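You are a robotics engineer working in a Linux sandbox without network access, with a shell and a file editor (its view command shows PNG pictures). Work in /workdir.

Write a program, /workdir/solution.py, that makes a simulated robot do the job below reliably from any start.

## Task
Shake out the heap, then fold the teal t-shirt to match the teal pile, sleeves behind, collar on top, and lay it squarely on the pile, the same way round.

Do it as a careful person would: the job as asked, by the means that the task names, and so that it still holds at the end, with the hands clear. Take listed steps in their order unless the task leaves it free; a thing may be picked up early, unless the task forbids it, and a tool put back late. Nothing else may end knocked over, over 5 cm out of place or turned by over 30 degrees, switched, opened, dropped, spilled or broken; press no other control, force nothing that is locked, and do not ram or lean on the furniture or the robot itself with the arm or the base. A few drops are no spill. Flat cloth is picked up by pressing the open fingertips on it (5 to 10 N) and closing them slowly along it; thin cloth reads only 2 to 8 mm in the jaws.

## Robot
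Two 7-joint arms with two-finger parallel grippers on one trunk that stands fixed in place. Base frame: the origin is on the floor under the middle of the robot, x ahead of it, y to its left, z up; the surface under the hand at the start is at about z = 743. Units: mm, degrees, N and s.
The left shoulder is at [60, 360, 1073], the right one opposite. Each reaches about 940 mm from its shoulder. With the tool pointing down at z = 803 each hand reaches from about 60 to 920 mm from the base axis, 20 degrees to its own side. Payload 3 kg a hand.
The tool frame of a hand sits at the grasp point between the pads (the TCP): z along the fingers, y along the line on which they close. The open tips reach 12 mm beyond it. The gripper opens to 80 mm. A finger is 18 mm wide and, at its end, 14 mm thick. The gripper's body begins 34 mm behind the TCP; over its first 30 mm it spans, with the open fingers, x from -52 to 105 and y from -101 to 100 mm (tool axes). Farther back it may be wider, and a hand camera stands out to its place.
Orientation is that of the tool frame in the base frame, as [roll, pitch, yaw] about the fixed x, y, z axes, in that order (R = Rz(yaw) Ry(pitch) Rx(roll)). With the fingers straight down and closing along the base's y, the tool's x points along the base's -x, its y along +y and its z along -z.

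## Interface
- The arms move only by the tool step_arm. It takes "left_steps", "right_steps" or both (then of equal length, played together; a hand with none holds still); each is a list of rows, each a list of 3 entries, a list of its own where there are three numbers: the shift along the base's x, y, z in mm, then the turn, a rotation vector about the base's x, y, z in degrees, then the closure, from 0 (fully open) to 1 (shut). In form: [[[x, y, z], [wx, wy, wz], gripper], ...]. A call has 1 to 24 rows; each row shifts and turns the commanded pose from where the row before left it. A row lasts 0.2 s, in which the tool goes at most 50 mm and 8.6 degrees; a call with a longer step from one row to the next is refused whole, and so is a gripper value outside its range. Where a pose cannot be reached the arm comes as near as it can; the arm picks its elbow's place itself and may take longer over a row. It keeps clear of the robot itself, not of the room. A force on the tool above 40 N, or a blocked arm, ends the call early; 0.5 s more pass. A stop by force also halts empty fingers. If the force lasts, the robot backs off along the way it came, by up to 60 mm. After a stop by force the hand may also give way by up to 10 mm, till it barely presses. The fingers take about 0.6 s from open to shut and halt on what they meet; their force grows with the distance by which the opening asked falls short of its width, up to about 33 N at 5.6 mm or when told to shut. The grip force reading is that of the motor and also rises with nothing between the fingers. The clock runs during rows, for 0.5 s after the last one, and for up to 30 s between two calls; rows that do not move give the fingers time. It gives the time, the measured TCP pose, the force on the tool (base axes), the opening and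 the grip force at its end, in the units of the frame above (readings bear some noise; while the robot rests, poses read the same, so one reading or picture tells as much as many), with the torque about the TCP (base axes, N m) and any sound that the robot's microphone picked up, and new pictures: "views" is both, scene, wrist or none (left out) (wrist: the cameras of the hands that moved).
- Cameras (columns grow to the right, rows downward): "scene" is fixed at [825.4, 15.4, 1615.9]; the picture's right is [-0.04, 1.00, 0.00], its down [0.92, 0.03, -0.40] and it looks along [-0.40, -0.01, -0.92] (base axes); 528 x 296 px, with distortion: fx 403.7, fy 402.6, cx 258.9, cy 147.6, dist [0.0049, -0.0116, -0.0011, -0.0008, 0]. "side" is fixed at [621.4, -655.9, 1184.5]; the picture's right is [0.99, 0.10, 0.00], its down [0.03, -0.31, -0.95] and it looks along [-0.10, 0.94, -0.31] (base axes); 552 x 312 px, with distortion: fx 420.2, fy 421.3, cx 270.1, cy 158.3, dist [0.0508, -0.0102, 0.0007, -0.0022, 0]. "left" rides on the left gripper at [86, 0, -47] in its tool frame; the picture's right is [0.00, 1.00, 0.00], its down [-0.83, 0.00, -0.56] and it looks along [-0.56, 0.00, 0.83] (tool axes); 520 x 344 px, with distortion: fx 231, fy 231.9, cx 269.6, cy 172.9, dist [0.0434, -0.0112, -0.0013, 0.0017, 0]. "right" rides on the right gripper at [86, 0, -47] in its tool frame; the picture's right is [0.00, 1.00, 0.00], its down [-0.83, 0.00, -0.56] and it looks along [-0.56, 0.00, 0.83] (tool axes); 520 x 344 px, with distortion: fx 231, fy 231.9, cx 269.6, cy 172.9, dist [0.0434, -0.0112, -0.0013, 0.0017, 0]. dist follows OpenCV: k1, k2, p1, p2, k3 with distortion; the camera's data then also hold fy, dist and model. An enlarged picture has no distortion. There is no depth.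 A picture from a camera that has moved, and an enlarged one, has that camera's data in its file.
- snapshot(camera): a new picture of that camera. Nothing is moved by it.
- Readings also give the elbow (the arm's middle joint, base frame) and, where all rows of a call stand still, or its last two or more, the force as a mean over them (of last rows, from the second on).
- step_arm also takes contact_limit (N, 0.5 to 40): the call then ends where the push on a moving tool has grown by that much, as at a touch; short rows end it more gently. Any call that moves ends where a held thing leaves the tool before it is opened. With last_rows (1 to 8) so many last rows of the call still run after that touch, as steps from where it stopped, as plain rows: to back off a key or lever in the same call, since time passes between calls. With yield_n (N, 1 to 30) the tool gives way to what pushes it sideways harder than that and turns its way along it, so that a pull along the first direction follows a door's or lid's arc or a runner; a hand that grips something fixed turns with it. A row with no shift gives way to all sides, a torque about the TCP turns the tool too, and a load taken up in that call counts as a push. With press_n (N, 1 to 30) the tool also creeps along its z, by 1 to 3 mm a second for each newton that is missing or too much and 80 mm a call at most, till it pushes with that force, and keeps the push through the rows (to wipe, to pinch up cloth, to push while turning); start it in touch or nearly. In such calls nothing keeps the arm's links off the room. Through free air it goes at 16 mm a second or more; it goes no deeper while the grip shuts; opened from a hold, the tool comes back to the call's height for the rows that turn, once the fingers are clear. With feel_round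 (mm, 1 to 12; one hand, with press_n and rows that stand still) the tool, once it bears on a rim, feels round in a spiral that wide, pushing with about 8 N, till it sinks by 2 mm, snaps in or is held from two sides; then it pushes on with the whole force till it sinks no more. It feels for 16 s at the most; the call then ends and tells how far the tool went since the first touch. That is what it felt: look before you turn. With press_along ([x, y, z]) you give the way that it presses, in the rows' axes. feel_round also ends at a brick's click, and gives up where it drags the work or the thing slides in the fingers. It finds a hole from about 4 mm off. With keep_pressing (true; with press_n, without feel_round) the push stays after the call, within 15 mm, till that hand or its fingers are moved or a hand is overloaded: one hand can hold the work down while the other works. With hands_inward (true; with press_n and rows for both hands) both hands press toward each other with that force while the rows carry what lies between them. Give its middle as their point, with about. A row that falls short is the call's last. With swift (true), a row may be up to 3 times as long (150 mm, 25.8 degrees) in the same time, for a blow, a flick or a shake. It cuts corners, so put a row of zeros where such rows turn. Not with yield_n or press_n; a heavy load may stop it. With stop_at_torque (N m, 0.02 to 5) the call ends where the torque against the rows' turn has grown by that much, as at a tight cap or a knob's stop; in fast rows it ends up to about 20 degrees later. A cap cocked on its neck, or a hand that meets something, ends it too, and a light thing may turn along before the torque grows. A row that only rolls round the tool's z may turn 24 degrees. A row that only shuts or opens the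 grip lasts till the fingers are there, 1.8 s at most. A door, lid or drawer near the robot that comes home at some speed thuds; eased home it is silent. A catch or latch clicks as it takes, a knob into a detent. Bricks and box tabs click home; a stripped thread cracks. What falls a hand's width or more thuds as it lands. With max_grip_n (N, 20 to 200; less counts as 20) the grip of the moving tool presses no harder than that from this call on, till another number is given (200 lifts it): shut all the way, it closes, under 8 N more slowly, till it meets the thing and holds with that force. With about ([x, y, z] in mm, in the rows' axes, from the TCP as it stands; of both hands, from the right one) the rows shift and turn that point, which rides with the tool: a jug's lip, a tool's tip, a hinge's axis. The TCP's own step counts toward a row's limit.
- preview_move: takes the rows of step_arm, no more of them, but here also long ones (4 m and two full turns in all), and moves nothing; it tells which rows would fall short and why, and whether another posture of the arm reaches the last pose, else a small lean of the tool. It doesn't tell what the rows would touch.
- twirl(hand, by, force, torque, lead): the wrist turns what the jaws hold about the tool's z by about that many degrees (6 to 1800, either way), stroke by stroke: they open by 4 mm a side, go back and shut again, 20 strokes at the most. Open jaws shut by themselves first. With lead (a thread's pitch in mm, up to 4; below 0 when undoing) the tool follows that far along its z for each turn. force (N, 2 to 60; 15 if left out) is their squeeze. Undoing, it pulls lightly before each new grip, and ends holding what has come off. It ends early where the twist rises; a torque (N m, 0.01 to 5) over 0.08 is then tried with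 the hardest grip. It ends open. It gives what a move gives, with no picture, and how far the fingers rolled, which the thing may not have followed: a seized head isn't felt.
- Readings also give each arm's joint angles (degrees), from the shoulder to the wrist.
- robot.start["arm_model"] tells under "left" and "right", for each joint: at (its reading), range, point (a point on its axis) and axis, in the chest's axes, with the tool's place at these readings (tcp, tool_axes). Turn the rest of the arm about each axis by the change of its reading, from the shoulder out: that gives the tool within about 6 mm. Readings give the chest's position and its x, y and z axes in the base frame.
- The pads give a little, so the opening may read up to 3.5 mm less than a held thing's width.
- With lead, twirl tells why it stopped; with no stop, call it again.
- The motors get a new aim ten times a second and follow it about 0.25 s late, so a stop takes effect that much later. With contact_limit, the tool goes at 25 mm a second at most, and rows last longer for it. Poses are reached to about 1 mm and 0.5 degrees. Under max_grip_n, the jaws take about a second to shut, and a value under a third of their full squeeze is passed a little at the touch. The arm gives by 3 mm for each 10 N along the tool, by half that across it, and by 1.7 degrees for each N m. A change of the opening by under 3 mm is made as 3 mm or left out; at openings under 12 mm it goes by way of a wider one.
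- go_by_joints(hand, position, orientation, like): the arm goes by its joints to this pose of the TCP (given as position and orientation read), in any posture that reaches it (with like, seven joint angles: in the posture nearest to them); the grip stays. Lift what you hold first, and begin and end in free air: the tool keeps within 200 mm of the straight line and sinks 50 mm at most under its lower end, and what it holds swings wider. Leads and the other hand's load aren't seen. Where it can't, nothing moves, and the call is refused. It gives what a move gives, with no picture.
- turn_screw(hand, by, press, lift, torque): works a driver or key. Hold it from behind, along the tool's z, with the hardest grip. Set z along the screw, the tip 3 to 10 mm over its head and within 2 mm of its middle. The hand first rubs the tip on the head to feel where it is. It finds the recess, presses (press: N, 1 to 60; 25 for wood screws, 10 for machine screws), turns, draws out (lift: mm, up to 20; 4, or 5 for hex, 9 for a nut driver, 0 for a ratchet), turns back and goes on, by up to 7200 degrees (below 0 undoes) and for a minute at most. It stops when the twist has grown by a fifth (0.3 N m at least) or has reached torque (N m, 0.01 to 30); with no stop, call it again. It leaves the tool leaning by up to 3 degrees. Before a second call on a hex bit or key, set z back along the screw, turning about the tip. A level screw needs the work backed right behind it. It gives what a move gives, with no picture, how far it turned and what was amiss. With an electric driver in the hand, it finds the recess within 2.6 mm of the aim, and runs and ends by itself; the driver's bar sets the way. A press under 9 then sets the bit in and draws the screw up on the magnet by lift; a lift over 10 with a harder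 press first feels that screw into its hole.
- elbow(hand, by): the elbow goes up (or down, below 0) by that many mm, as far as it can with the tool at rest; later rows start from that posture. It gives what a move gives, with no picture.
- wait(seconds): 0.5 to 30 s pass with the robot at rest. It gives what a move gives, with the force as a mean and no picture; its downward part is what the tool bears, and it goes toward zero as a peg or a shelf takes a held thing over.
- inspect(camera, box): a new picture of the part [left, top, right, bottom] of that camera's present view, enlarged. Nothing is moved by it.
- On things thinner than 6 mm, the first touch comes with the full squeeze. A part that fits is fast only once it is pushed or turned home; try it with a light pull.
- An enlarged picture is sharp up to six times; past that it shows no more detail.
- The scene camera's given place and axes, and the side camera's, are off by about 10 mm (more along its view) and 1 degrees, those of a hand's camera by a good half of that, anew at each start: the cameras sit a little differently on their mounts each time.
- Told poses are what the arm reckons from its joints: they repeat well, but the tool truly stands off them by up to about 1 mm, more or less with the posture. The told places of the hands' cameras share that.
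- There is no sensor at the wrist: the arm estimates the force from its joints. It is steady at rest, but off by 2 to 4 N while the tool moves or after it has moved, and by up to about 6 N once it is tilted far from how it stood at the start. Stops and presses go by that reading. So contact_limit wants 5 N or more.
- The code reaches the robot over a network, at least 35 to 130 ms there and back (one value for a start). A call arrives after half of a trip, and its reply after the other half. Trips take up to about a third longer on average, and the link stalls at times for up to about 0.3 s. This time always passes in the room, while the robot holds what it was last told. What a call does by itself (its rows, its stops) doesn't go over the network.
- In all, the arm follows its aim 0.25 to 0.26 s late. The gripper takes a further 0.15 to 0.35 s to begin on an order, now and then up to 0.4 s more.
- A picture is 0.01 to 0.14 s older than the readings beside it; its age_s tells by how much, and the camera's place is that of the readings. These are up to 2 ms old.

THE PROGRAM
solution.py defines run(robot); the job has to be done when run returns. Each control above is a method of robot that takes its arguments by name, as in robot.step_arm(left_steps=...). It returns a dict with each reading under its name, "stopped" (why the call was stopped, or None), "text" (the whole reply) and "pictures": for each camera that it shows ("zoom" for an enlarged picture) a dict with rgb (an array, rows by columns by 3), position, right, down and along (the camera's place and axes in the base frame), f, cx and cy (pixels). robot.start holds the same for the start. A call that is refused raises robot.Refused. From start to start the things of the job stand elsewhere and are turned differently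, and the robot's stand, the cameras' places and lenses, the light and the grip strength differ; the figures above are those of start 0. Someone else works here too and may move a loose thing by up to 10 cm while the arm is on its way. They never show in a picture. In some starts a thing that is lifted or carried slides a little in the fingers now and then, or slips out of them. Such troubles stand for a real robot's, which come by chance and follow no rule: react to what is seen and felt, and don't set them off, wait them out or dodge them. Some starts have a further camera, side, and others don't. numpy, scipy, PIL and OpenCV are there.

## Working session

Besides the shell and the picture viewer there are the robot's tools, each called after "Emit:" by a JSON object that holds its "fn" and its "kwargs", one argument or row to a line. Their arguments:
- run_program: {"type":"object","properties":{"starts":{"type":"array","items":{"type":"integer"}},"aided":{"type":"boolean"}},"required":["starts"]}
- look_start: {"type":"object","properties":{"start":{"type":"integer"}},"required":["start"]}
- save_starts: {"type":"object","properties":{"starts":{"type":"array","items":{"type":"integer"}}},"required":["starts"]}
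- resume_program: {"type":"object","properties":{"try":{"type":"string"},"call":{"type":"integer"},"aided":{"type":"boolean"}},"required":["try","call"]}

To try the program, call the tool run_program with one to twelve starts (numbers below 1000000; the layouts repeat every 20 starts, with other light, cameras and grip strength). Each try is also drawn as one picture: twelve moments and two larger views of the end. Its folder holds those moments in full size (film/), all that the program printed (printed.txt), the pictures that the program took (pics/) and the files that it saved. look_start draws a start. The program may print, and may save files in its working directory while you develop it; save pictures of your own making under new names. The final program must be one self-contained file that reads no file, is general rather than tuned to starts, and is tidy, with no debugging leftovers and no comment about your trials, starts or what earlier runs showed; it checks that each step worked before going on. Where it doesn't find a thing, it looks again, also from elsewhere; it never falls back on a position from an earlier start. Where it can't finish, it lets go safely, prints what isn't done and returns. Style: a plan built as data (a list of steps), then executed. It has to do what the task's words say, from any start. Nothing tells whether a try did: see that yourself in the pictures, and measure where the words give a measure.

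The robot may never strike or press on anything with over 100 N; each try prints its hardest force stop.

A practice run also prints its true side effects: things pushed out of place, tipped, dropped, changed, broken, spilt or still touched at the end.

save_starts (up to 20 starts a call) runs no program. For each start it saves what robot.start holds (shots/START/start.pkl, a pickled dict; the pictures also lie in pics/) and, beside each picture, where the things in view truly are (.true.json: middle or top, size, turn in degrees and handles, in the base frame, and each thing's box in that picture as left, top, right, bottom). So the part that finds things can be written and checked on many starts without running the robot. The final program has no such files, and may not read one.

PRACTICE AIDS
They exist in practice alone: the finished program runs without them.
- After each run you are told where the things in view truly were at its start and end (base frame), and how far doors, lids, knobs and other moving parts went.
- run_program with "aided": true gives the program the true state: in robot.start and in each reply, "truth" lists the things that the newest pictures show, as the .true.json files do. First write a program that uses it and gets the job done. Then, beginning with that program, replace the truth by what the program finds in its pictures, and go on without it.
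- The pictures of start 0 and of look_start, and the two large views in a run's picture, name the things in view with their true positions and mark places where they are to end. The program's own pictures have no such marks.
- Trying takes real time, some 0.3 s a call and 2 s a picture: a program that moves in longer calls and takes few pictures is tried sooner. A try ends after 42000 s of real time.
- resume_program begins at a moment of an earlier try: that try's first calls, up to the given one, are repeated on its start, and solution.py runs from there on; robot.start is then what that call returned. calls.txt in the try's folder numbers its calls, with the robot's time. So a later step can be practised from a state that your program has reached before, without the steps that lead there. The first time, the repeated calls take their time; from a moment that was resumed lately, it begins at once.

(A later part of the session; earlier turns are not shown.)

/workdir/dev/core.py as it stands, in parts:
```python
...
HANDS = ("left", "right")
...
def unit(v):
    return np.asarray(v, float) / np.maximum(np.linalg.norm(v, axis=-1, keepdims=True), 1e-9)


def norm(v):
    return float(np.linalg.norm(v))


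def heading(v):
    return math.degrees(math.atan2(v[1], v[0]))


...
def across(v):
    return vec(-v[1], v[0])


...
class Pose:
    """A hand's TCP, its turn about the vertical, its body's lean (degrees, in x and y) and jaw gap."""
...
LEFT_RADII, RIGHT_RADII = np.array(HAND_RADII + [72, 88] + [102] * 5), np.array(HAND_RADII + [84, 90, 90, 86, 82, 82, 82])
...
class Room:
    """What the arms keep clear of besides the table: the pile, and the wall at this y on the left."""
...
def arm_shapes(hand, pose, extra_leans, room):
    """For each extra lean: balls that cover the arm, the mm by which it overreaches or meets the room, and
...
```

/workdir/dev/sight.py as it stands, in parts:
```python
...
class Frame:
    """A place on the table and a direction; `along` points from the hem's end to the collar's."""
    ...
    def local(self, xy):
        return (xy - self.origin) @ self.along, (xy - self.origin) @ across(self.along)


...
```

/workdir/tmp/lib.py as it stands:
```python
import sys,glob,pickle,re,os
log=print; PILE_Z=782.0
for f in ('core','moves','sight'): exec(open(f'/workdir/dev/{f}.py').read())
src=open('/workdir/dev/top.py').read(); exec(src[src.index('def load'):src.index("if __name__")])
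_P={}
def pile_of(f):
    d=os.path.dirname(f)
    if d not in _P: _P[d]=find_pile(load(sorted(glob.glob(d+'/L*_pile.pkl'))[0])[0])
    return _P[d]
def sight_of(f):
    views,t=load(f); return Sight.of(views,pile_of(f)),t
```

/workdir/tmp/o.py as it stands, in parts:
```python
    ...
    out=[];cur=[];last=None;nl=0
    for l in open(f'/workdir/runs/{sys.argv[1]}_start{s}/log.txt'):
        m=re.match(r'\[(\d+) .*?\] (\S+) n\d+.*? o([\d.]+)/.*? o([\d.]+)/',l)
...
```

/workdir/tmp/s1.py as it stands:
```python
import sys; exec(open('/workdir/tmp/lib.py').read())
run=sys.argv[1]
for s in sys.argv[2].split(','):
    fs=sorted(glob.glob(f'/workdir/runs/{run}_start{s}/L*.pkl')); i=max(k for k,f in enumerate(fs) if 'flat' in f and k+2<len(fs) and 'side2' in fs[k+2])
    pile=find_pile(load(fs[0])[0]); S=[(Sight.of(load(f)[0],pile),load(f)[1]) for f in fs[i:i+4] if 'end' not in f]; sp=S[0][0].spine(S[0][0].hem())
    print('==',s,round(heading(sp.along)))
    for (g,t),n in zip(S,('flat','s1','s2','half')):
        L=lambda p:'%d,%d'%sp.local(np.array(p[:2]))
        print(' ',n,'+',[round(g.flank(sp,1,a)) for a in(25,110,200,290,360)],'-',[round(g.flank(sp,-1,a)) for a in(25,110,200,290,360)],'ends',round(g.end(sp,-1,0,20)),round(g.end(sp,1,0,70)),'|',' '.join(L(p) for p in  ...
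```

```bash
cd /workdir; for s in 20 21 23 26 34 36 24 28 29 39 35 38; do echo "$s: $(grep -h '^STEP\|^TROUBLE\|^FETCH\|^VAR\|^late' runs/023_start$s/log.txt | sed 's/STEP //; s/True/+/; s/False/-/' | cut -c1-50 | tr '\n' ';')"; done; python3 tmp/en.py 023 20,23,26,36,24,29,39,35,34,21 0 0.9
```

```text
20: survey + 40;op + 1048;flat + 1513;side1 + 1938;side2 + 2487;half + 2939;VAR 72 24 24;end + 3860;
21: survey + 41;op + 1058;flat + 1624;side1 + 2053;side2 + 2664;half + 3239;VAR 72 24 24;TROUBLE stopped in row 2 (right hand): the held th;end - 4385;TROUBLE the fingers catch no cloth;op - 5273;TROUBLE the fingers catch no cloth;op - 6139;late;
23: survey + 43;op + 1138;flat + 1732;side1 + 2356;side2 + 2794;half + 3332;VAR 58 0 12;end + 4731;
26: survey + 39;op + 943;flat + 1487;side1 + 1869;side2 + 2441;half + 2959;VAR 45 12 16;end + 4089;
34: survey + 39;op + 1061;flat + 1536;side1 + 1973;side2 + 2338;half + 2845;VAR 72 24 24;TROUBLE stopped in row 1 (left hand): the arm was ;end - 3866;FETCH;op - 4401;op - 5188;op + 5655;flat - 6126;late;
36: survey + 39;op + 994;flat + 1550;side1 + 2086;side2 + 2611;half + 3282;VAR 45 12 16;end + 4472;
24: survey + 37;op + 1157;flat + 1680;side1 + 2080;side2 + 2490;half + 3134;VAR 58 24 16;end + 4231;
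28: survey + 37;op + 1050;flat + 1555;side1 + 2000;side2 + 2401;half - 3199;op - 3941;op - 4593;op - 5360;op - 5882;op + 6396;late;
29: survey + 42;op + 1067;flat + 1575;side1 + 1904;side2 + 2339;half + 2823;VAR 72 24 24;end + 3862;
39: survey + 41;op + 1159;flat + 1644;side1 + 2116;side2 + 2517;half + 3101;VAR 58 24 16;end + 4050;
35: survey + 34;op + 1355;flat - 2032;flat + 2612;side1 + 3026;side2 + 3596;half + 4275;VAR 45 12 16;end + 5490;
38: survey + 43;op - 1390;op + 2078;flat - 2726;flat + 3377;side1 - 3710;op - 4474;op - 5253;op + 5636;flat - 6248;late;
20 [('H1', -7, 53, 786), ('H2', 1, -40, 786), ('S1', 32, 6, 784), ('S2', 29, 65, 793), ('N', 87, -10, 783)] 828.0
23 [('H1', 30, 49, 785), ('H2', 23, -57, 786), ('S1', 12, 20, 798), ('S2', 1, -28, 789), ('N', 83, -25, 783)] 832.0
26 [('H1', 51, 41, 786), ('H2', 50, -47, 787), ('S1', 18, -66, 796), ('S2', 27, 20, 787), ('N', 91, -17, 783)] 826.0
36 [('H1', 64, 68, 789), ('H2', 64, -31, 787), ('S1', 17, -35, 797), ('S2', 35, 55, 797), ('N', 87, -18, 788)] 825.0
24 [('H1', 2, 24, 783), ('H2', 0, -60, 785), ('S1', 13, 25, 803), ('S2', 14, -19, 791), ('N', 106, -47, 786)] 832.0
29 [('H1', 3, 78, 783), ('H2', -28, -47, 786), ('S1', 14, 24, 801), ('S2', 36, 12, 783), ('N', 92, -16, 783)] 828.0
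39 [('H1', 18, 60, 794), ('H2', 19, -69, 783), ('S1', 15, -12, 790), ('S2', 32, -24, 783), ('N', 113, -9, 789)] 831.0
35 [('H1', 32, 62, 788), ('H2', 42, -26, 791), ('S1', -30, -30, 805), ('S2', -46, 37, 799), ('N', 52, -3, 784)] 836.0
```

View /workdir/v/t.png

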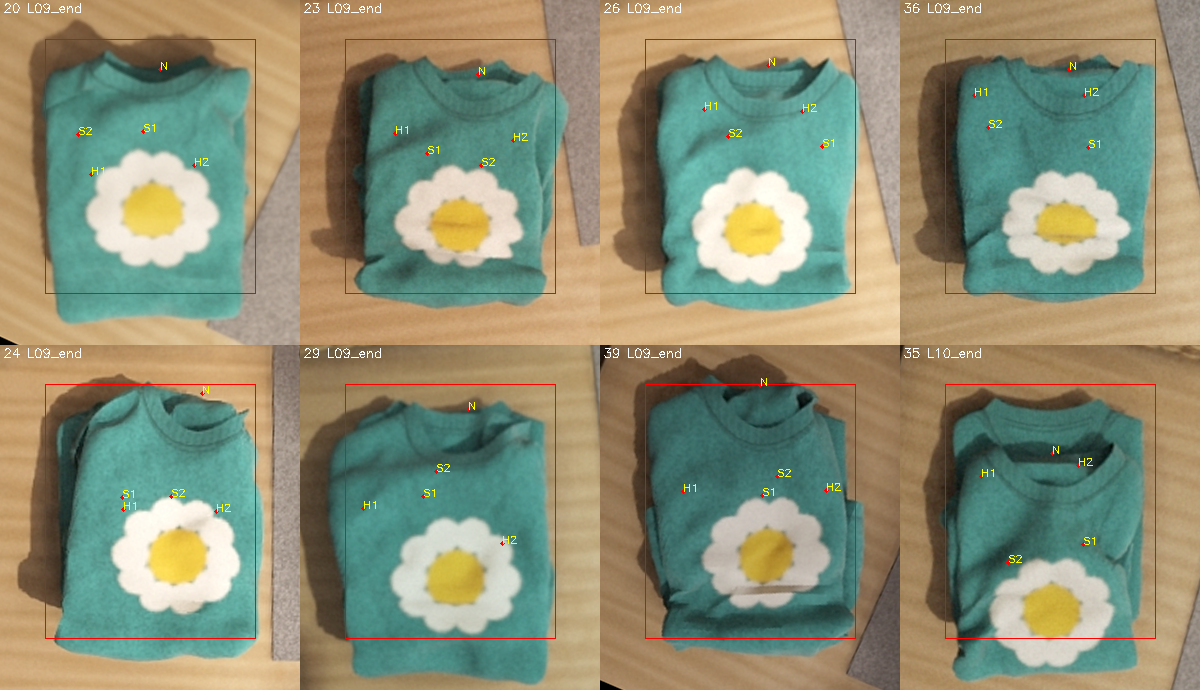

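```bash
cd /workdir; cat > tmp/tr2.py <<'E'
"""transfer trace: hands, and the shirt's points in the frame of the two hands (ahead=chest side, aside=left, z below hands)"""
import sys; exec(open('/workdir/tmp/lib.py').read())
for s in sys.argv[2].split(','):
    L=open(f'/workdir/runs/{sys.argv[1]}_start{s}/log.txt').read().split('\n'); on=False
    pile=pile_of(f'/workdir/runs/{sys.argv[1]}_start{s}/x')
    print('==',s)
    for i,l in enumerate(L):
        if l.startswith('VAR'): on=True; print(l)
        if l.startswith('STEP'): on=False
        if not on: continue
        if l.startswith('trouble'): print(l[:7+6],l[l.index('] [')+2:])
        m=re.match(r'\[(\d+) .*?\] (\S+) n(\d+).*?\| l (\[.*?\]) F(\[.*?\]) o(\S+) .*?\| r (\[.*?\]) F(\[.*?\]) o(\S+) E\[.*?\](.*)',l)
        if not m or not re.search('lay_on_pile$|let_go',m[2]) and not (m[2].endswith('nip') and 'nip' not in ''.join(L[i+1:i+5])): continue
        a,b=np.array(eval(m[4])),np.array(eval(m[7])); mid=(a+b)/2; u=unit((a-b)[:2]); fr=Frame(mid[:2],-across(u))
        T=next((x for x in L[i+1:i+4] if x.strip().startswith('T ')),None)
        pts=eval(T.strip()[2:T.strip().index(' open')]) if T else []
        print(m[1],m[2][-6:],'%d,%d,%d'%(*pile.local(mid[:2]),mid[2]),'ln%d'%(heading(u)-90-heading(pile.along)),'sp%d'%norm(a-b),m[6],m[9],' '.join('%s(%d,%d,%d)'%(n,*fr.local(np.array(p[:2])),p[2]-mid[2]) for n,p in zip(['H1','H2','S1','S2','N'],pts) if n[0]!='S'),m[10][:60])
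E
python3 tmp/tr2.py 023 20,23,26,36,24,29,39,35,21,34
```

```text
== 20
VAR 72 24 24
trouble 5.0 [ [(-180, [24.0, -0.0]), (0, [-10.0, 0.0])]
111 n_pile -258,-323,1035 ln-86 sp140 7.4/16 6.0/19 H1(-27,37,-157) H2(-18,-26,-164) N(12,-7,-244)  
112 n_pile -210,-388,1054 ln0 sp143 7.1/16 5.8/19 H1(-30,44,-157) H2(-13,-25,-163) N(14,-6,-242)  
114 n_pile 67,0,1054 ln0 sp142 7.0/16 5.8/18 H1(-7,54,-162) H2(21,-27,-161) N(72,-9,-227)  
116 n_pile -96,0,814 ln0 sp141 7.0/16 5.8/19 H1(89,55,-25) H2(98,-38,-26) N(183,-8,-31)  
118 let_go -108,-1,848 ln0 sp143 24.0/0 23.8/0 H1(101,55,-62) H2(110,-37,-62) N(196,-6,-65)  
119 let_go -108,-1,919 ln0 sp141 24.0/0 23.8/0 H1(101,55,-133) H2(110,-37,-133) N(196,-6,-136)  
== 23
VAR 58 0 12
trouble 0.5 [ [(-181, [12.0, -0.0]), (-1, [-20.0, 0.0])]
116 n_pile -50,-373,778 ln-81 sp122 7.8/18 6.9/18 H1(-146,54,-16) H2(-161,4,-30) N(-183,5,-33)  
117 n_pile -55,-328,996 ln-84 sp123 7.7/18 6.4/17 H1(-13,41,-169) H2(-27,-36,-187) N(13,-20,-216)  
118 n_pile 55,-363,1054 ln-1 sp122 7.3/16 6.2/16 H1(-24,51,-167) H2(-37,-32,-190) N(-5,-14,-220)  
121 n_pile 91,-7,1055 ln0 sp122 7.3/16 6.2/16 H1(-11,67,-170) H2(-22,-29,-189) N(16,-7,-218)  
123 n_pile -84,-5,815 ln0 sp123 7.4/16 6.2/16 H1(117,57,-29) H2(110,-48,-29) N(171,-17,-32)  
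125 let_go -97,-4,848 ln-1 sp122 24.4/0 24.2/0 H1(129,56,-63) H2(123,-49,-62) N(183,-17,-65)  
126 let_go -96,-3,919 ln-1 sp122 24.4/0 24.2/0 H1(128,57,-134) H2(123,-49,-133) N(183,-16,-136)  
== 26
VAR 45 12 16
trouble 0.0 [ [(-180, [16.0, -0.0]), (0, [-20.0, 0.0])]
115 n_pile -62,-331,993 ln-77 sp112 6.1/31 6.1/31 H1(-14,29,-186) H2(-21,-48,-191) N(15,-9,-209)  
116 n_pile 50,-358,1053 ln0 sp111 5.9/31 5.8/31 H1(-6,50,-189) H2(-5,-39,-193) N(19,-2,-212)  
119 n_pile 92,-15,1054 ln-1 sp109 5.9/31 5.8/31 H1(-12,48,-190) H2(-7,-30,-189) N(28,-5,-209)  
121 n_pile -83,-15,814 ln0 sp112 6.1/31 5.8/31 H1(139,55,-28) H2(135,-33,-26) N(178,-3,-31)  
123 let_go -94,-14,848 ln0 sp114 24.0/0 23.8/0 H1(150,53,-62) H2(147,-34,-61) N(189,-5,-65)  
124 let_go -95,-14,919 ln0 sp113 24.0/0 23.8/0 H1(151,53,-133) H2(148,-34,-132) N(190,-4,-136)  
== 36
VAR 45 12 16
trouble 0.0 [ [(-181, [16.0, -0.0]), (-1, [-20.0, 0.0])]
114 n_pile -17,-350,1030 ln-69 sp107 7.0/28 5.7/28 H1(-15,48,-202) H2(-19,-22,-198) N(1,-14,-213)  
115 n_pile 76,-374,1054 ln-1 sp111 6.7/28 5.5/28 H1(-17,67,-200) H2(-7,-16,-202) N(10,-6,-212)  
118 n_pile 92,-11,1054 ln0 sp110 6.7/29 5.5/28 H1(-15,68,-199) H2(-3,-10,-194) N(18,-3,-213)  
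120 n_pile -83,-12,814 ln0 sp110 6.7/28 5.5/28 H1(149,81,-24) H2(148,-19,-27) N(169,-6,-27)  
122 let_go -94,-12,849 ln0 sp111 23.6/0 23.6/0 H1(161,81,-60) H2(159,-18,-62) N(183,-5,-61)  
123 let_go -95,-12,919 ln0 sp110 23.6/0 23.6/0 H1(161,82,-130) H2(160,-17,-132) N(184,-3,-131)  
== 24
VAR 58 24 16
trouble 0.0 [ [(0, [-16.0, 0.0]), (180, [25.0, -0.0])]
115 n_pile -157,-392,1027 ln89 sp128 8.2/16 8.0/18 H1(-16,8,-133) H2(-12,-29,-158) N(22,-18,-230)  
116 n_pile -50,-343,1053 ln0 sp128 7.8/15 7.7/18 H1(-12,23,-152) H2(-24,-43,-161) N(13,-33,-237)  
118 n_pile 92,-7,1054 ln0 sp128 7.8/14 7.6/17 H1(-14,21,-152) H2(-19,-29,-156) N(20,-35,-233)  
120 n_pile -84,-8,813 ln0 sp129 7.9/15 7.6/17 H1(88,32,-30) H2(86,-53,-26) N(193,-39,-26)  
122 let_go -96,-8,848 ln0 sp130 23.9/0 23.6/0 H1(101,32,-65) H2(99,-52,-63) N(205,-39,-62)  
123 let_go -96,-8,919 ln0 sp130 23.9/0 23.6/0 H1(101,32,-136) H2(99,-52,-134) N(205,-39,-133)  
== 29
VAR 72 24 24
trouble 7.6 [ [(1, [-16.0, -0.0]), (181, [25.0, 0.0])]
114 n_pile -96,-473,1036 ln66 sp138 7.0/24 6.7/45 H1(-11,30,-155) H2(-29,-28,-139) N(34,1,-237)  
115 n_pile -22,-431,1053 ln-1 sp141 6.4/21 6.4/45 H1(-12,55,-170) H2(-25,-43,-144) N(27,-13,-245)  
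117 n_pile 62,-1,1054 ln-1 sp141 6.4/21 6.2/45 H1(-22,67,-172) H2(-21,-29,-139) N(30,-17,-239)  
119 n_pile -101,-1,814 ln0 sp140 6.4/22 6.2/45 H1(106,79,-31) H2(73,-44,-27) N(195,-16,-31)  
121 let_go -112,0,848 ln-1 sp142 24.4/0 24.4/0 H1(116,81,-65) H2(88,-43,-62) N(207,-10,-65)  
122 let_go -114,0,919 ln-1 sp141 24.4/0 24.4/0 H1(118,80,-136) H2(89,-44,-133) N(209,-11,-136)  
== 39
VAR 58 24 16
trouble 11.7  [(-3, [-16.0, 1.0]), (177, [25.0, -1.0])]
111 n_pile -269,-349,995 ln64 sp117 6.1/30 6.3/33 H1(-43,17,-155) H2(-21,-48,-181) N(20,-4,-224)  
112 n_pile -162,-341,1053 ln2 sp117 6.1/30 5.9/32 H1(-23,66,-175) H2(-34,-45,-177) N(4,0,-234)  
114 n_pile 89,-11,1054 ln1 sp116 6.1/30 5.7/30 H1(-17,80,-175) H2(-9,-36,-178) N(30,-3,-228)  
116 n_pile -83,-15,814 ln2 sp117 6.1/30 5.5/30 H1(100,69,-18) H2(98,-57,-30) N(196,-3,-24)  
118 let_go -95,-14,848 ln0 sp117 24.1/0 23.5/0 H1(115,71,-54) H2(113,-56,-65) N(209,0,-59)  
119 let_go -94,-15,919 ln1 sp117 24.1/0 23.5/0 H1(115,70,-125) H2(112,-57,-136) N(209,0,-130)  
== 35
VAR 45 12 16
trouble 7.0 [ [(-175, [16.0, 1.0]), (5, [-15.0, -1.0])]
133 n_pile -263,-302,1027 ln-99 sp109 7.8/24 6.7/21 H1(-11,54,-190) H2(-24,-18,-195) N(0,12,-200)  
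134 n_pile -159,-381,1054 ln0 sp111 7.2/22 6.4/21 H1(-16,64,-190) H2(-18,-23,-200) N(2,8,-203)  
137 n_pile 61,-11,1054 ln0 sp112 7.2/22 6.4/20 H1(-23,64,-190) H2(-12,-15,-196) N(17,5,-200)  
139 n_pile -104,-12,813 ln0 sp111 7.5/23 6.4/21 H1(135,73,-24) H2(147,-14,-21) N(157,8,-28)  
141 let_go -116,-12,848 ln0 sp110 24.4/0 24.4/0 H1(149,71,-60) H2(158,-15,-57) N(169,7,-64)  
142 let_go -115,-12,919 ln0 sp111 24.4/0 24.4/0 H1(148,73,-131) H2(158,-14,-128) N(168,8,-135)  
== 21
VAR 72 24 24
trouble 0.0 [ [(-178, [24.0, 1.0]), (2, [-10.0, -0.0])]
113 n_pile -81,-321,993 ln-83 sp141 6.4/21 5.6/19 H1(5,44,-189) H2(-23,-68,-193) N(33,-10,-215)  
114 n_pile 15,-363,1053 ln0 sp142 6.2/20 5.3/19 H1(-14,57,-191) H2(-32,-67,-195) N(18,-6,-220)  
117 n_pile 73,-82,1053 ln-3 sp181 6.0/19 5.2/18 H1(-11,75,-191) H2(-28,-69,-198) N(28,-9,-211)  
118 n_pile 76,-75,1055 ln-3 sp209 6.0/20 0.0/1 H1(-11,148,-182) H2(-44,158,-247) N(58,157,-211)  stopped in row 2 (right hand): the held thing left the tool
123 let_go 96,-119,1150 ln-12 sp208 32.1/0 32.1/0 H1(-64,113,-367) H2(-84,29,-367) N(19,122,-408)  
== 34
VAR 72 24 24
trouble 0.0 [ [(-180, [24.0, -0.0]), (0, [-15.0, 0.0])]
115 n_pile -21,-401,993 ln-68 sp101 7.0/17 7.0/19 H1(-15,0,-176) H2(-12,-33,-175) N(35,-24,-204)  
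116 n_pile 110,-403,1054 ln0 sp103 6.8/16 6.6/19 H1(-16,27,-180) H2(-23,-26,-189) N(8,3,-221)  
118 n_pile 90,-14,1053 ln0 sp104 6.8/16 6.6/20 H1(-18,44,-180) H2(-14,-21,-187) N(16,7,-217)  
120 n_pile 90,-15,1054 ln0 sp102 6.8/17 6.6/19 H1(-16,43,-182) H2(-22,-19,-186) N(18,4,-217)  stopped in row 1 (left hand): the arm was blocked (forearm 
122 let_go 90,-15,1089 ln-1 sp102 31.8/0 31.6/0 H1(-24,83,-306) H2(-52,-32,-302) N(34,70,-341)  
```

```bash
cd /workdir; grep -A3 '^\[11[4-9] \|^\[12[0-3] ' runs/023_start21/log.txt | grep -v '^      T\|^--' | cut -c1-330; echo; grep -A3 '^\[11[6-9] \|^\[12[0-3] ' runs/023_start34/log.txt | grep -v '^      T\|^--'| cut -c1-330; grep -h ROOM runs/023_start34/log.txt runs/023_start21/log.txt
```

```text
[114  3819s  177.4] attempt/lay_on_pile n6 c0.0 swift max_grip_n | l [596, -12, 1053.3] F[-1.0, -1.8, -1.9] o6.2/20 E[209, 304, 1358] | r [585, -154, 1053.3] F[0.9, -0.3, -0.8] o5.3/19 E[210, -525, 1312] 
      J [[9, 15, 23, 107, 21, 50, -76], [111, -42, -86, 124, -28, 50, -47]]
      POSE [(-95, [2.0, 24.0], [11.0, -291.0]), (85, [-2.0, -24.0], [11.0, -434.0])]
[116  3869s  179.0] lay_on_pile/untwist n0 c0.0 hand like | l [596, -11, 1053.4] F[-0.4, 0.0, -0.8] o6.2/21 E[195, 280, 1359] | r [584, -154, 1053.7] F[0.8, -0.5, 0.4] o5.3/19 E[210, -525, 1312] 
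      J [[31, 14, -1, 106, 28, 52, -80], [110, -42, -86, 124, -28, 50, -47]]
[117  3987s  181.2] attempt/lay_on_pile n7 c0.0 swift max_grip_n | l [688, 281, 1052.9] F[-2.1, -22.1, 0.0] o6.0/19 E[231, 345, 1351] | r [660, 102, 1054.7] F[3.5, 17.5, -0.9] o5.2/18 E[369, -360, 1179] 
      J [[10, 17, -11, 100, 30, 69, -108], [165, -70, -94, 79, -60, 68, -25]]
      X ['right hand out of reach, approached as far as the arm can: row 6 (row 6: joint 1 at its end (1 is at the shoulder); short by 53.0 mm and 0.0 degrees)']
[118  4056s  182.1] attempt/lay_on_pile n2 c0.0 swift max_grip_n | l [692, 302, 1055.2] F[-0.7, -0.5, -1.1] o6.0/20 E[231, 349, 1351] | r [662, 95, 1055.1] F[0.2, -0.7, -0.8] o0.0/1 E[368, -364, 1181] stopped in row 2 (right hand): the held thing left the tool; the commanded pose is now the measured one
      J [[9, 17, -12, 99, 29, 69, -107], [164, -69, -94, 80, -59, 68, -25]]
      X ['right hand out of reach, approached as far as the arm can: row 1 (row 1: joint 1 at its end (1 is at the shoulder); short by 50.0 mm and 1.0 degrees)']
[119  4135s  183.3] set_down/set_down n7 c0.3 swift | l [691, 302, 1120.6] F[1.5, 0.3, 0.2] o6.0/20 E[215, 342, 1360] | r [662, 95, 1056.3] F[0.2, -1.0, -0.4] o0.0/2 E[371, -365, 1174] 
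      J [[13, 14, -13, 93, 16, 74, -97], [164, -71, -92, 79, -62, 70, -24]]
      X ['right hand out of reach, approached as far as the arm can: row 1 (row 1: joint 1 at its end (1 is at the shoulder); short by 64.0 mm and 12.0 degrees)']
[120  4173s  184.1] set_down/set_down n6 c0.0 swift | l [692, 303, 1183.0] F[0.6, -0.2, 0.5] o6.0/20 E[214, 334, 1360] | r [662, 95, 1057.5] F[0.4, -0.8, 0.3] o0.0/1 E[371, -366, 1171] 
      J [[17, 14, -13, 84, 3, 83, -90], [164, -72, -91, 79, -63, 70, -24]]
      X ['right hand out of reach, approached as far as the arm can: row 1 (row 1: joint 1 at its end (1 is at the shoulder); short by 127.0 mm and 17.0 degrees)']
[121  4234s  185.7] set_down/set_down n6 c0.0 swift | l [707, 254, 1186.2] F[0.7, -0.5, -0.7] o6.0/19 E[234, 319, 1347] | r [666, 87, 1067.0] F[0.5, -0.3, -0.3] o0.0/1 E[371, -364, 1174] 
      J [[19, 19, -12, 77, 4, 85, -85], [164, -72, -89, 78, -64, 74, -24]]
      X ['right hand out of reach, approached as far as the arm can: row 1 (row 1: joint 1 at its end (1 is at the shoulder); short by 70.0 mm and 11.0 degrees)']
[122  4287s  187.2] set_down/set_down n6 c0.0 swift | l [716, 228, 1184.9] F[-1.1, 0.0, -0.1] o6.0/20 E[246, 310, 1337] | r [670, 78, 1075.8] F[0.6, -0.5, -0.7] o0.0/1 E[368, -365, 1181] 
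      J [[20, 22, -11, 73, 4, 86, -82], [164, -70, -89, 77, -64, 75, -24]]
      X ['right hand out of reach, approached as far as the arm can: row 1 (row 1: joint 1 at its end (1 is at the shoulder); short by 65.0 mm and 10.0 degrees)']
[123  4346s  189.4] set_down/let_go n2 c0.0 max_grip_n | l [717, 227, 1219.8] F[-0.2, -0.2, 1.2] o32.1/0 E[255, 309, 1330] | r [670, 78, 1081.8] F[0.5, -0.5, -0.6] o32.1/0 E[367, -363, 1183] 
      J [[19, 24, -10, 64, 4, 92, -82], [164, -70, -89, 77, -64, 76, -24]]
      X ['right hand out of reach, approached as far as the arm can: row 2 (row 2: joint 1 at its end (1 is at the shoulder); short by 29.0 mm and 0.0 degrees)']

[116  3484s  173.8] attempt/lay_on_pile n6 c0.0 swift max_grip_n | l [609, -32, 1054.8] F[-0.1, 0.5, -0.2] o6.8/16 E[219, 254, 1338] | r [570, -128, 1053.5] F[0.2, -1.2, -1.2] o6.6/19 E[208, -526, 1312] 
      J [[37, 21, -9, 94, 30, 64, -95], [110, -43, -83, 129, -39, 43, -21]]
      POSE [(-111, [9.0, 22.0], [110.0, -352.0]), (69, [-9.0, -22.0], [109.0, -455.0])]
[118  3613s  177.5] attempt/lay_on_pile n8 c0.0 swift max_grip_n | l [733, 338, 1054.8] F[-1.8, -0.7, -0.1] o6.8/16 E[290, 337, 1304] | r [693, 241, 1052.7] F[1.5, 0.3, -0.3] o6.6/20 E[244, -117, 1189] 
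      J [[13, 31, -20, 78, 24, 84, -122], [64, 58, -43, 53, 58, 52, -49]]
      POSE [(-111, [9.0, 14.0], [92.0, 37.0]), (69, [-17.0, -30.0], [91.0, -67.0])]
[120  3707s  180.7] attempt/lay_on_pile n9 c0.2 swift max_grip_n | l [732, 336, 1054.4] F[-2.3, 0.6, 0.5] o6.8/17 E[286, 403, 1304] | r [693, 241, 1054.2] F[2.1, -0.6, -0.4] o6.6/19 E[244, -117, 1190] stopped in row 1 (left hand): the arm was blocked (forearm on something outside); the commanded pose is now the measured one
      J [[-19, 31, 22, 79, 3, 81, -110], [64, 58, -43, 53, 58, 51, -49]]
TROUBLE stopped in row 1 (left hand): the arm was blocked (forearm on something outside); the commanded pose is now the measured one
[121  3751s  182.3] set_down/set_down n7 c0.5 swift | l [732, 335, 1054.4] F[-2.5, -0.2, -0.3] o6.8/16 E[286, 415, 1302] | r [693, 241, 1054.0] F[1.7, -1.4, -0.2] o6.6/20 E[244, -117, 1189] stopped in row 1 (left hand): the arm was blocked (forearm on something outside); the commanded pose is now the measured one
      J [[-24, 32, 29, 79, -1, 81, -108], [64, 58, -43, 53, 58, 51, -49]]
[122  3821s  184.6] set_down/let_go n2 c0.0 max_grip_n | l [733, 336, 1090.4] F[-2.3, -0.2, -2.6] o31.8/0 E[285, 412, 1304] | r [693, 242, 1087.9] F[0.5, -1.7, 0.2] o31.6/0 E[250, -123, 1193] 
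      J [[-23, 32, 30, 74, -1, 86, -108], [62, 57, -43, 49, 56, 55, -46]]
[123  3830s  187.3] look/views_from n6 c0.0 swift | l [571, 62, 1170.5] F[-0.9, 1.4, -0.2] o79.7/0 E[263, 292, 1320] | r [571, -238, 1170.3] F[1.4, -1.3, -0.9] o79.7/0 E[202, -234, 1339] 
      J [[10, 27, 22, 67, 5, 112, 33], [66, 28, -72, 83, 24, 115, -5]]
[124  3834s  189.6] views_from/untwist n0 c0.0 hand like | l [571, 63, 1170.4] F[-0.5, 1.1, -1.4] o79.7/0 E[250, 269, 1322] | r [571, -238, 1170.4] F[1.0, -1.3, -0.5] o79.7/0 E[202, -234, 1339] 
ROOM Room(pile=Box(origin=array([633.97344971, 336.29614258]), along=array([ 0.93075153, -0.36565229]), length=217.53543090820312, width=183.3635711669922), wall=522.0)
ROOM Room(pile=Box(origin=array([607.93444824, 280.27868652]), along=array([ 0.99589321, -0.09053572]), length=218.3804168701172, width=183.6147003173828), wall=520.0)
```

```bash
cd /workdir; python3 tmp/s1.py 023 20,23,26,36,24,29,39,35,21,34,28 2>&1 | grep -v '  s1' | cut -c1-150; python3 dev/top.py 023 20,23,26,36,24,29,39,35,21,34,28 'half' 1.2 '(200,240)'
```

```text
== 20 89
  flat + [161, 161, 161, 211, 163] - [161, 161, 161, 199, 175] ends -7 379 | 9,-157 -2,158 306,204 315,-160 371,20
  s2 + [73, 83, 87, 87, 85] - [81, 85, 85, 83, 79] ends -17 382 | -10,-27 -7,21 305,-6 314,-36 374,19
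  half + [1, 1, 89, 85, 85] - [1, 1, 85, 81, 79] ends 157 380 | 310,-14 321,39 297,-4 306,-38 370,18
== 23 87
  flat + [163, 161, 159, 228, 172] - [159, 161, 160, 197, 170] ends -6 391 | -9,-155 -1,159 300,209 314,-198 385,13
  s2 + [77, 83, 85, 83, 82] - [85, 84, 78, 77, 78] ends -20 395 | -4,-52 -11,10 288,-20 312,3 393,5
  half + [1, 1, 85, 87, 84] - [1, 1, 77, 73, 72] ends 169 393 | 364,-30 367,12 279,-15 303,14 386,10
== 26 90
  flat + [160, 160, 158, 200, 182] - [162, 160, 160, 200, 164] ends -10 414 | -11,-157 18,154 316,167 334,-203 405,3
  s2 + [76, 84, 88, 88, 84] - [80, 80, 80, 78, 80] ends -22 408 | -17,-32 10,30 322,60 326,-12 401,3
  half + [1, 1, 90, 92, 90] - [1, 1, 80, 76, 74] ends 188 398 | 393,-5 386,27 312,66 317,-8 389,11
== 36 88
  flat + [165, 163, 162, 193, 189] - [162, 163, 162, 185, 197] ends -11 428 | -6,-159 2,160 306,163 357,-162 415,6
  s2 + [71, 73, 74, 75, 73] - [80, 81, 84, 85, 85] ends -17 423 | -13,-35 -3,-6 315,26 346,-42 411,1
  half + [1, 1, 78, 79, 79] - [1, 1, 82, 83, 79] ends 199 412 | 407,-7 381,38 304,31 337,-39 399,10
== 24 -95
  flat + [152, 157, 165, 236, 144] - [173, 155, 153, 211, 85] ends -13 374 | 26,-170 -17,147 272,230 304,-197 354,34
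  s2 + [77, 81, 83, 80, 77] - [81, 84, 91, 89, 71] ends -42 376 | -16,-16 -32,19 271,-35 303,18 353,31
  half + [1, 1, 77, 80, 76] - [1, 1, 101, 93, 19] ends 151 366 | 303,-7 316,29 262,-35 293,17 349,29
== 29 -93
  flat + [160, 158, 158, 214, 211] - [162, 158, 159, 210, 186] ends -6 410 | 7,-154 6,154 320,231 320,-205 390,22
  s2 + [76, 86, 84, 84, 79] - [100, 99, 95, 93, 94] ends -5 408 | 7,-32 2,36 320,-32 327,28 390,21
  half + [1, 1, 76, 88, 79] - [1, 1, 107, 97, 98] ends 173 404 | 318,-32 328,39 311,-33 323,28 388,18
== 39 -94
  flat + [158, 162, 165, 228, 170] - [168, 162, 155, 211, 157] ends -6 387 | 23,-168 0,148 302,225 335,-213 369,25
  s2 + [84, 84, 86, 83, 78] - [85, 86, 84, 82, 81] ends -10 394 | 15,-5 -11,21 297,-3 321,31 369,23
  half + [1, 1, 84, 83, 76] - [1, 1, 87, 85, 83] ends 164 386 | 333,-8 337,27 287,-4 310,45 366,20
== 35 95
  flat + [160, 155, 154, 205, 185] - [159, 156, 154, 191, 170] ends -12 417 | -9,-149 6,153 313,172 307,-161 401,-5
  s2 + [83, 82, 84, 83, 79] - [78, 82, 81, 79, 78] ends -28 411 | -21,-25 -6,38 311,37 300,-20 400,-9
  half + [1, 1, 87, 86, 86] - [1, 1, 80, 79, 74] ends 193 403 | 393,-12 394,37 297,40 289,-17 387,-4
== 21 91
  flat + [163, 161, 160, 222, 187] - [163, 161, 160, 198, 187] ends -6 411 | 2,-158 -2,162 304,209 324,-158 405,6
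  s2 + [77, 81, 84, 85, 83] - [93, 93, 92, 86, 81] ends -16 417 | -12,-34 -6,16 307,12 336,-51 406,3
  half + [1, 1, 84, 87, 85] - [1, 1, 90, 86, 83] ends 190 403 | 385,-29 394,15 297,18 329,-47 394,8
== 34 89
  flat + [162, 161, 160, 223, 184] - [160, 161, 160, 195, 186] ends 1 414 | -8,-162 6,158 303,212 318,-161 402,3
  s2 + [82, 85, 88, 89, 88] - [78, 73, 72, 71, 68] ends -19 412 | -16,-50 1,40 299,22 306,-15 402,5
  half + [1, 1, 90, 93, 90] - [1, 1, 74, 71, 70] ends 187 402 | 378,-2 387,28 290,27 298,-14 392,9
== 28 -95
  flat + [150, 160, 168, 255, 153] - [172, 157, 154, 215, 152] ends -9 405 | 22,-171 2,143 282,245 298,-201 395,26
  s2 + [82, 83, 83, 79, 75] - [91, 94, 90, 89, 84] ends -17 401 | 23,-23 -10,16 274,-41 297,2 390,22
  half + [1, 1, 75, 80, 77] - [1, 1, 101, 94, 88] ends 184 391 | 368,-23 367,24 266,-42 298,1 379,23
```

View /workdir/v/t.png

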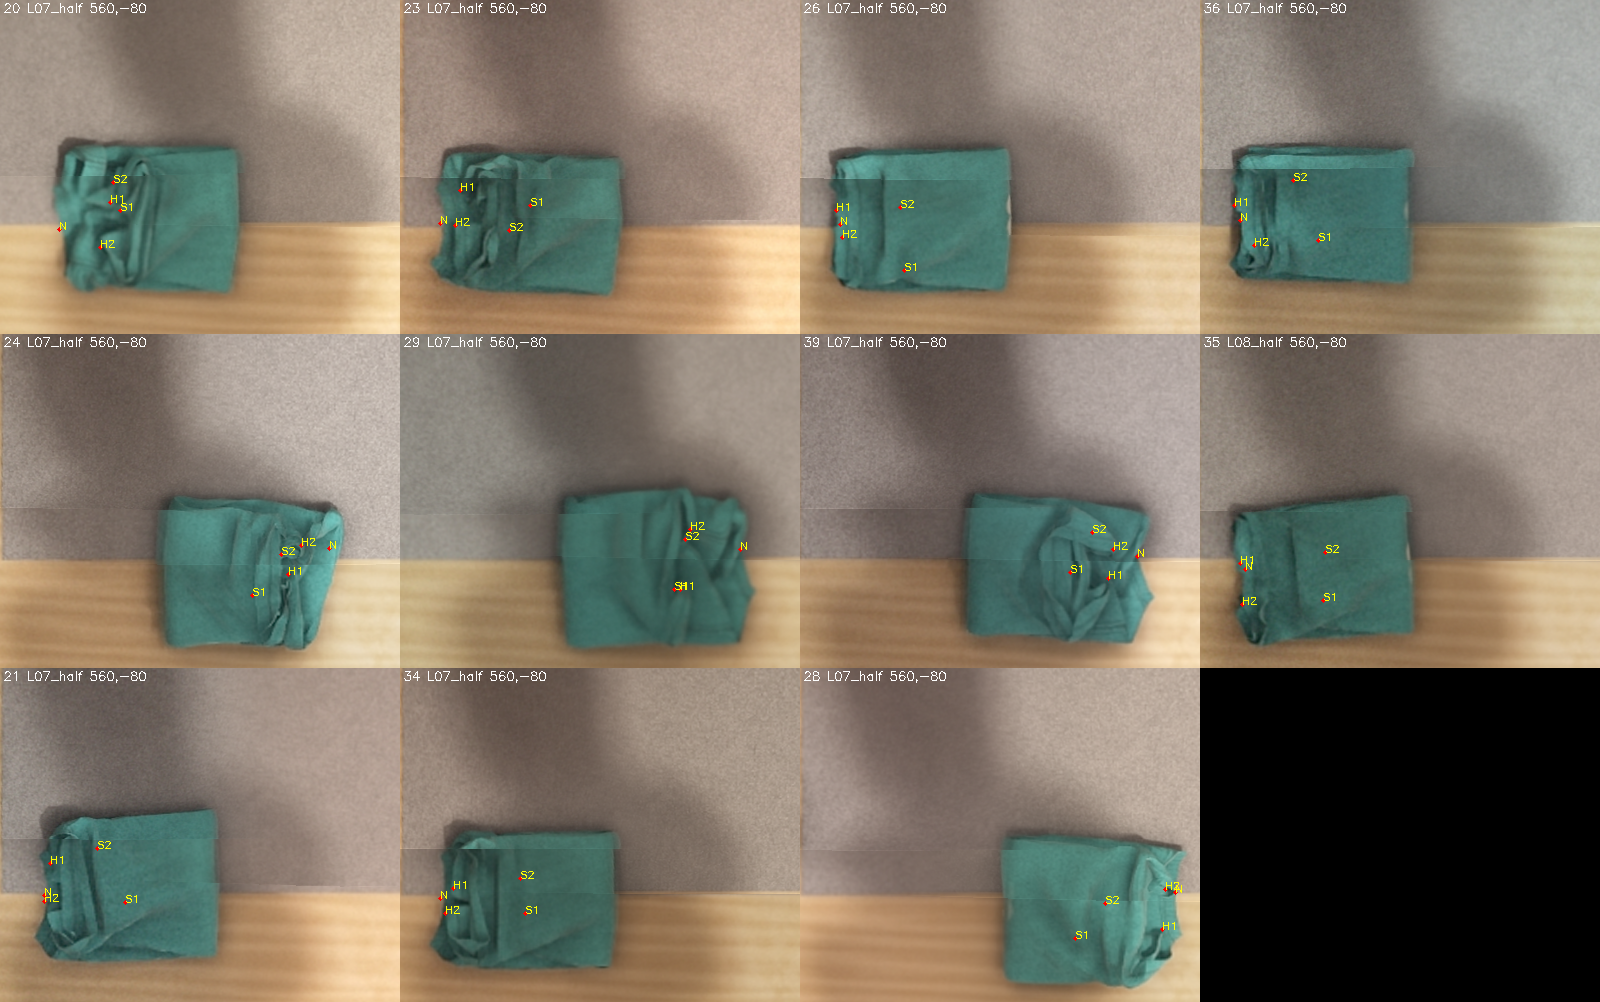

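```bash
cd /workdir; python3 dev/top.py 023 20,23,26,36,24,29,39,35,21,34,28,38 'flat' 1.9 '(290,310)'
```

```text
(no output)
```

View /workdir/v/t.png

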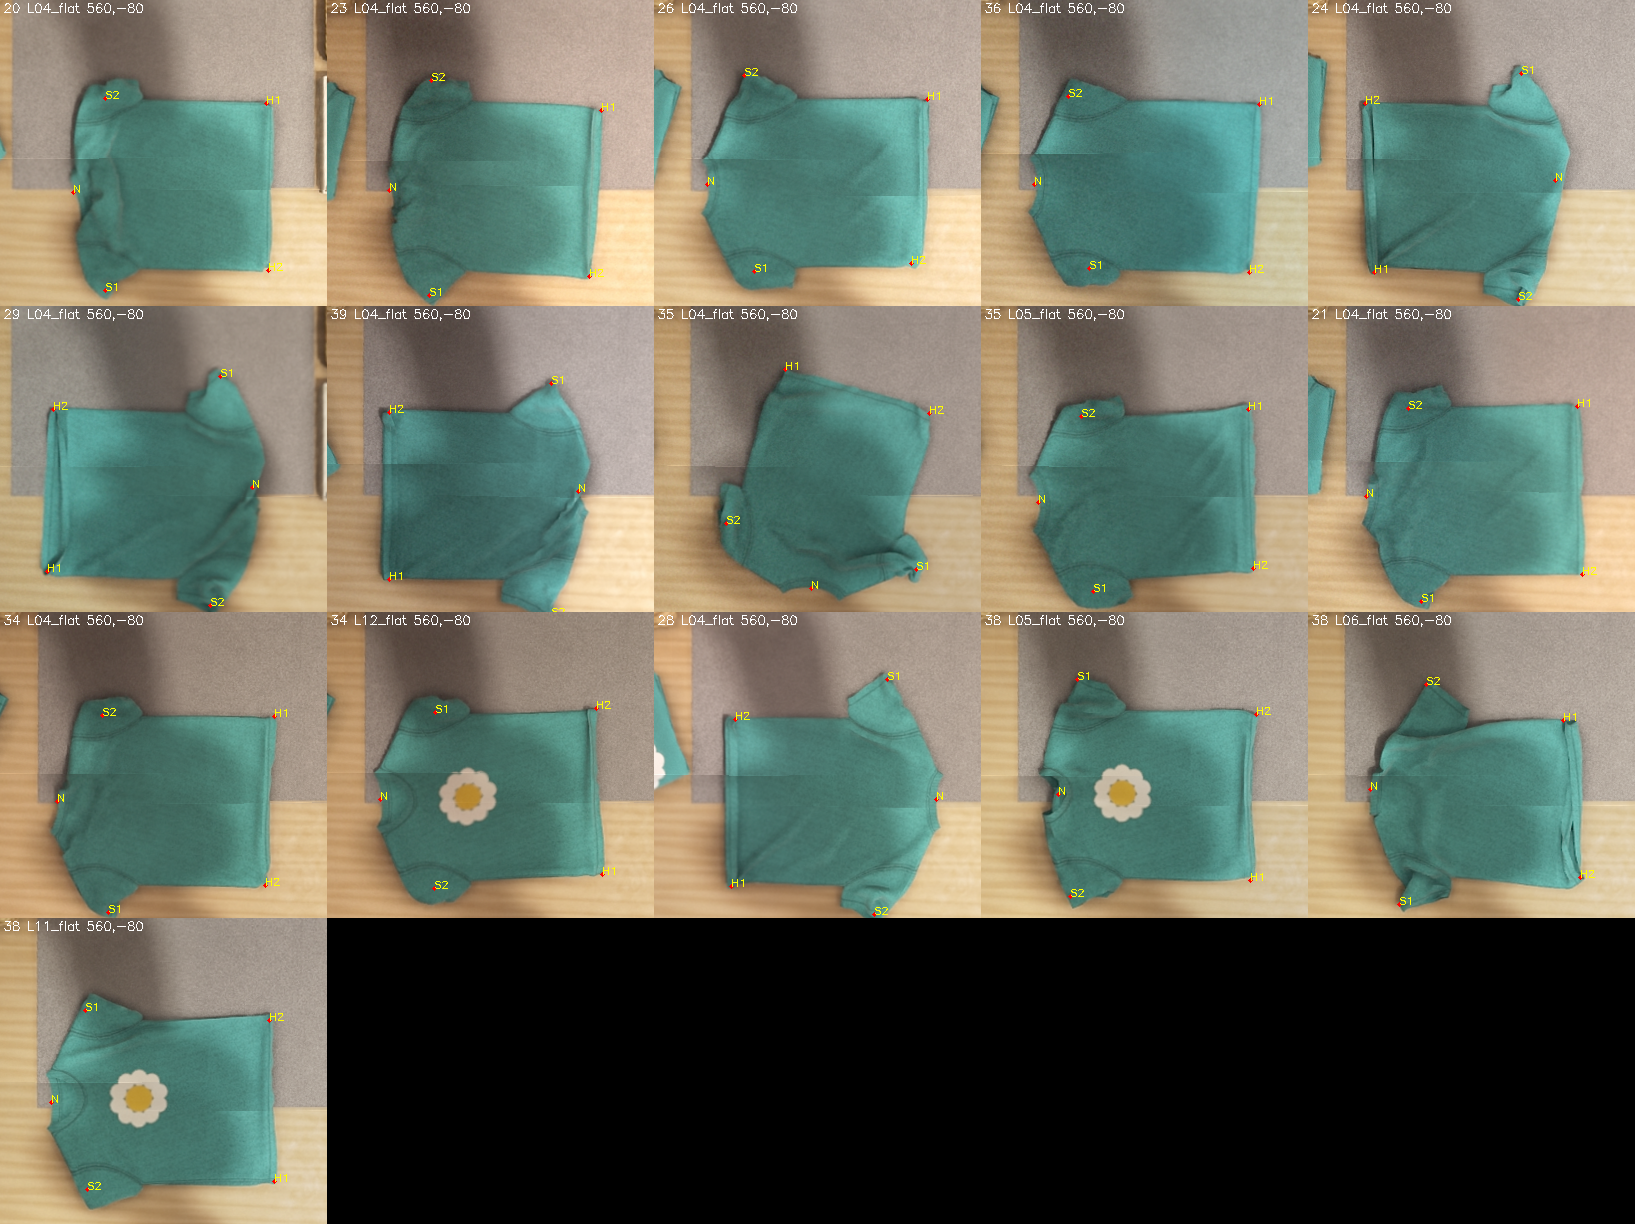

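```bash
cd /workdir; cat > tmp/c2.py <<'E'
import sys; exec(open('/workdir/tmp/lib.py').read())
for s in sys.argv[2].split(','):
    L=open(f'/workdir/runs/{sys.argv[1]}_start{s}/log.txt').read().split('\n'); out=[]
    for i,l in enumerate(L):
        if 'POSE' in l:
            k=max(j for j in range(i) if L[j].startswith('[')); m=re.search(r'l (\[.*?\]) .*?E(\[.*?\]) \| r (\[.*?\]) ',L[k]); P=eval(l.strip()[5:])
            ps={h:Pose(np.array(eval(m[g]),float),p[0],tuple(p[1])) for h,g,p in zip(HANDS,(1,3),P)}
            B=[arm_shapes(h,ps[h],np.zeros((1,2)),Room())[0][0] for h in HANDS]; gp=cdist(*B)-LEFT_RADII[:,None]-RIGHT_RADII
            J=eval(L[k+1].strip()[2:]); out.append('%d%s E%d R%s'%(gp.min(),tuple(map(int,np.unravel_index(gp.argmin(),gp.shape))),eval(m[2])[1],J[1][:3]))
    print(s,' | '.join(out))
E
python3 tmp/c2.py 023 20,23,26,36,24,29,39,35,21,34; grep -n '^120' runs/023_start34/calls.txt | cut -c1-300; sed -n 118,123p runs/023_start34/calls.txt | cut -c1-300; ls runs/023_start*/pics/*side* | sed 's/.pics.*//' | uniq -c
```

```text
20 89(4, 1) E275 R[-3, 12, 16] | 85(1, 3) E363 R[38, 61, 14] | 83(4, 1) E337 R[33, 57, 18]
23 40(3, 2) E298 R[-68, 26, 95] | 46(1, 4) E338 R[10, 56, 55] | 45(4, 1) E343 R[12, 65, 51]
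26 35(1, 4) E292 R[-22, 2, 44] | 52(1, 4) E344 R[17, 52, 39] | 45(4, 1) E348 R[25, 55, 31]
36 35(3, 2) E289 R[-24, 1, 46] | 54(1, 4) E351 R[18, 52, 40] | 43(4, 1) E354 R[26, 56, 32]
24 70(1, 4) E273 R[4, 3, 16] | 83(1, 4) E329 R[28, 53, 19] | 71(1, 4) E321 R[35, 52, 16]
29 93(4, 1) E258 R[27, 1, -7] | 93(1, 4) E319 R[50, 60, -8] | 64(1, 4) E270 R[54, 63, -2]
39 56(4, 1) E276 R[26, 13, -9] | 51(1, 3) E346 R[47, 60, -4] | 59(4, 1) E324 R[49, 54, -4]
35 36(2, 3) E310 R[-28, 11, 50] | 50(1, 3) E361 R[33, 63, 22] | 42(4, 1) E342 R[23, 63, 35]
21 93(2, 3) E304 R[111, -42, -86]
34 54(4, 1) E254 R[110, -43, -83] | 58(1, 4) E337 R[64, 58, -43]
120:120 180.7 s step_arm
118 177.5 s step_arm
119 177.6 s snapshot
120 180.7 s step_arm
121 182.3 s step_arm
122 184.6 s step_arm
123 187.3 s step_arm
      8 runs/023_start20
      4 runs/023_start21
      8 runs/023_start23
      8 runs/023_start24
      8 runs/023_start26
      2 runs/023_start28
      8 runs/023_start29
      6 runs/023_start34
      8 runs/023_start35
      8 runs/023_start36
      2 runs/023_start38
      8 runs/023_start39
```

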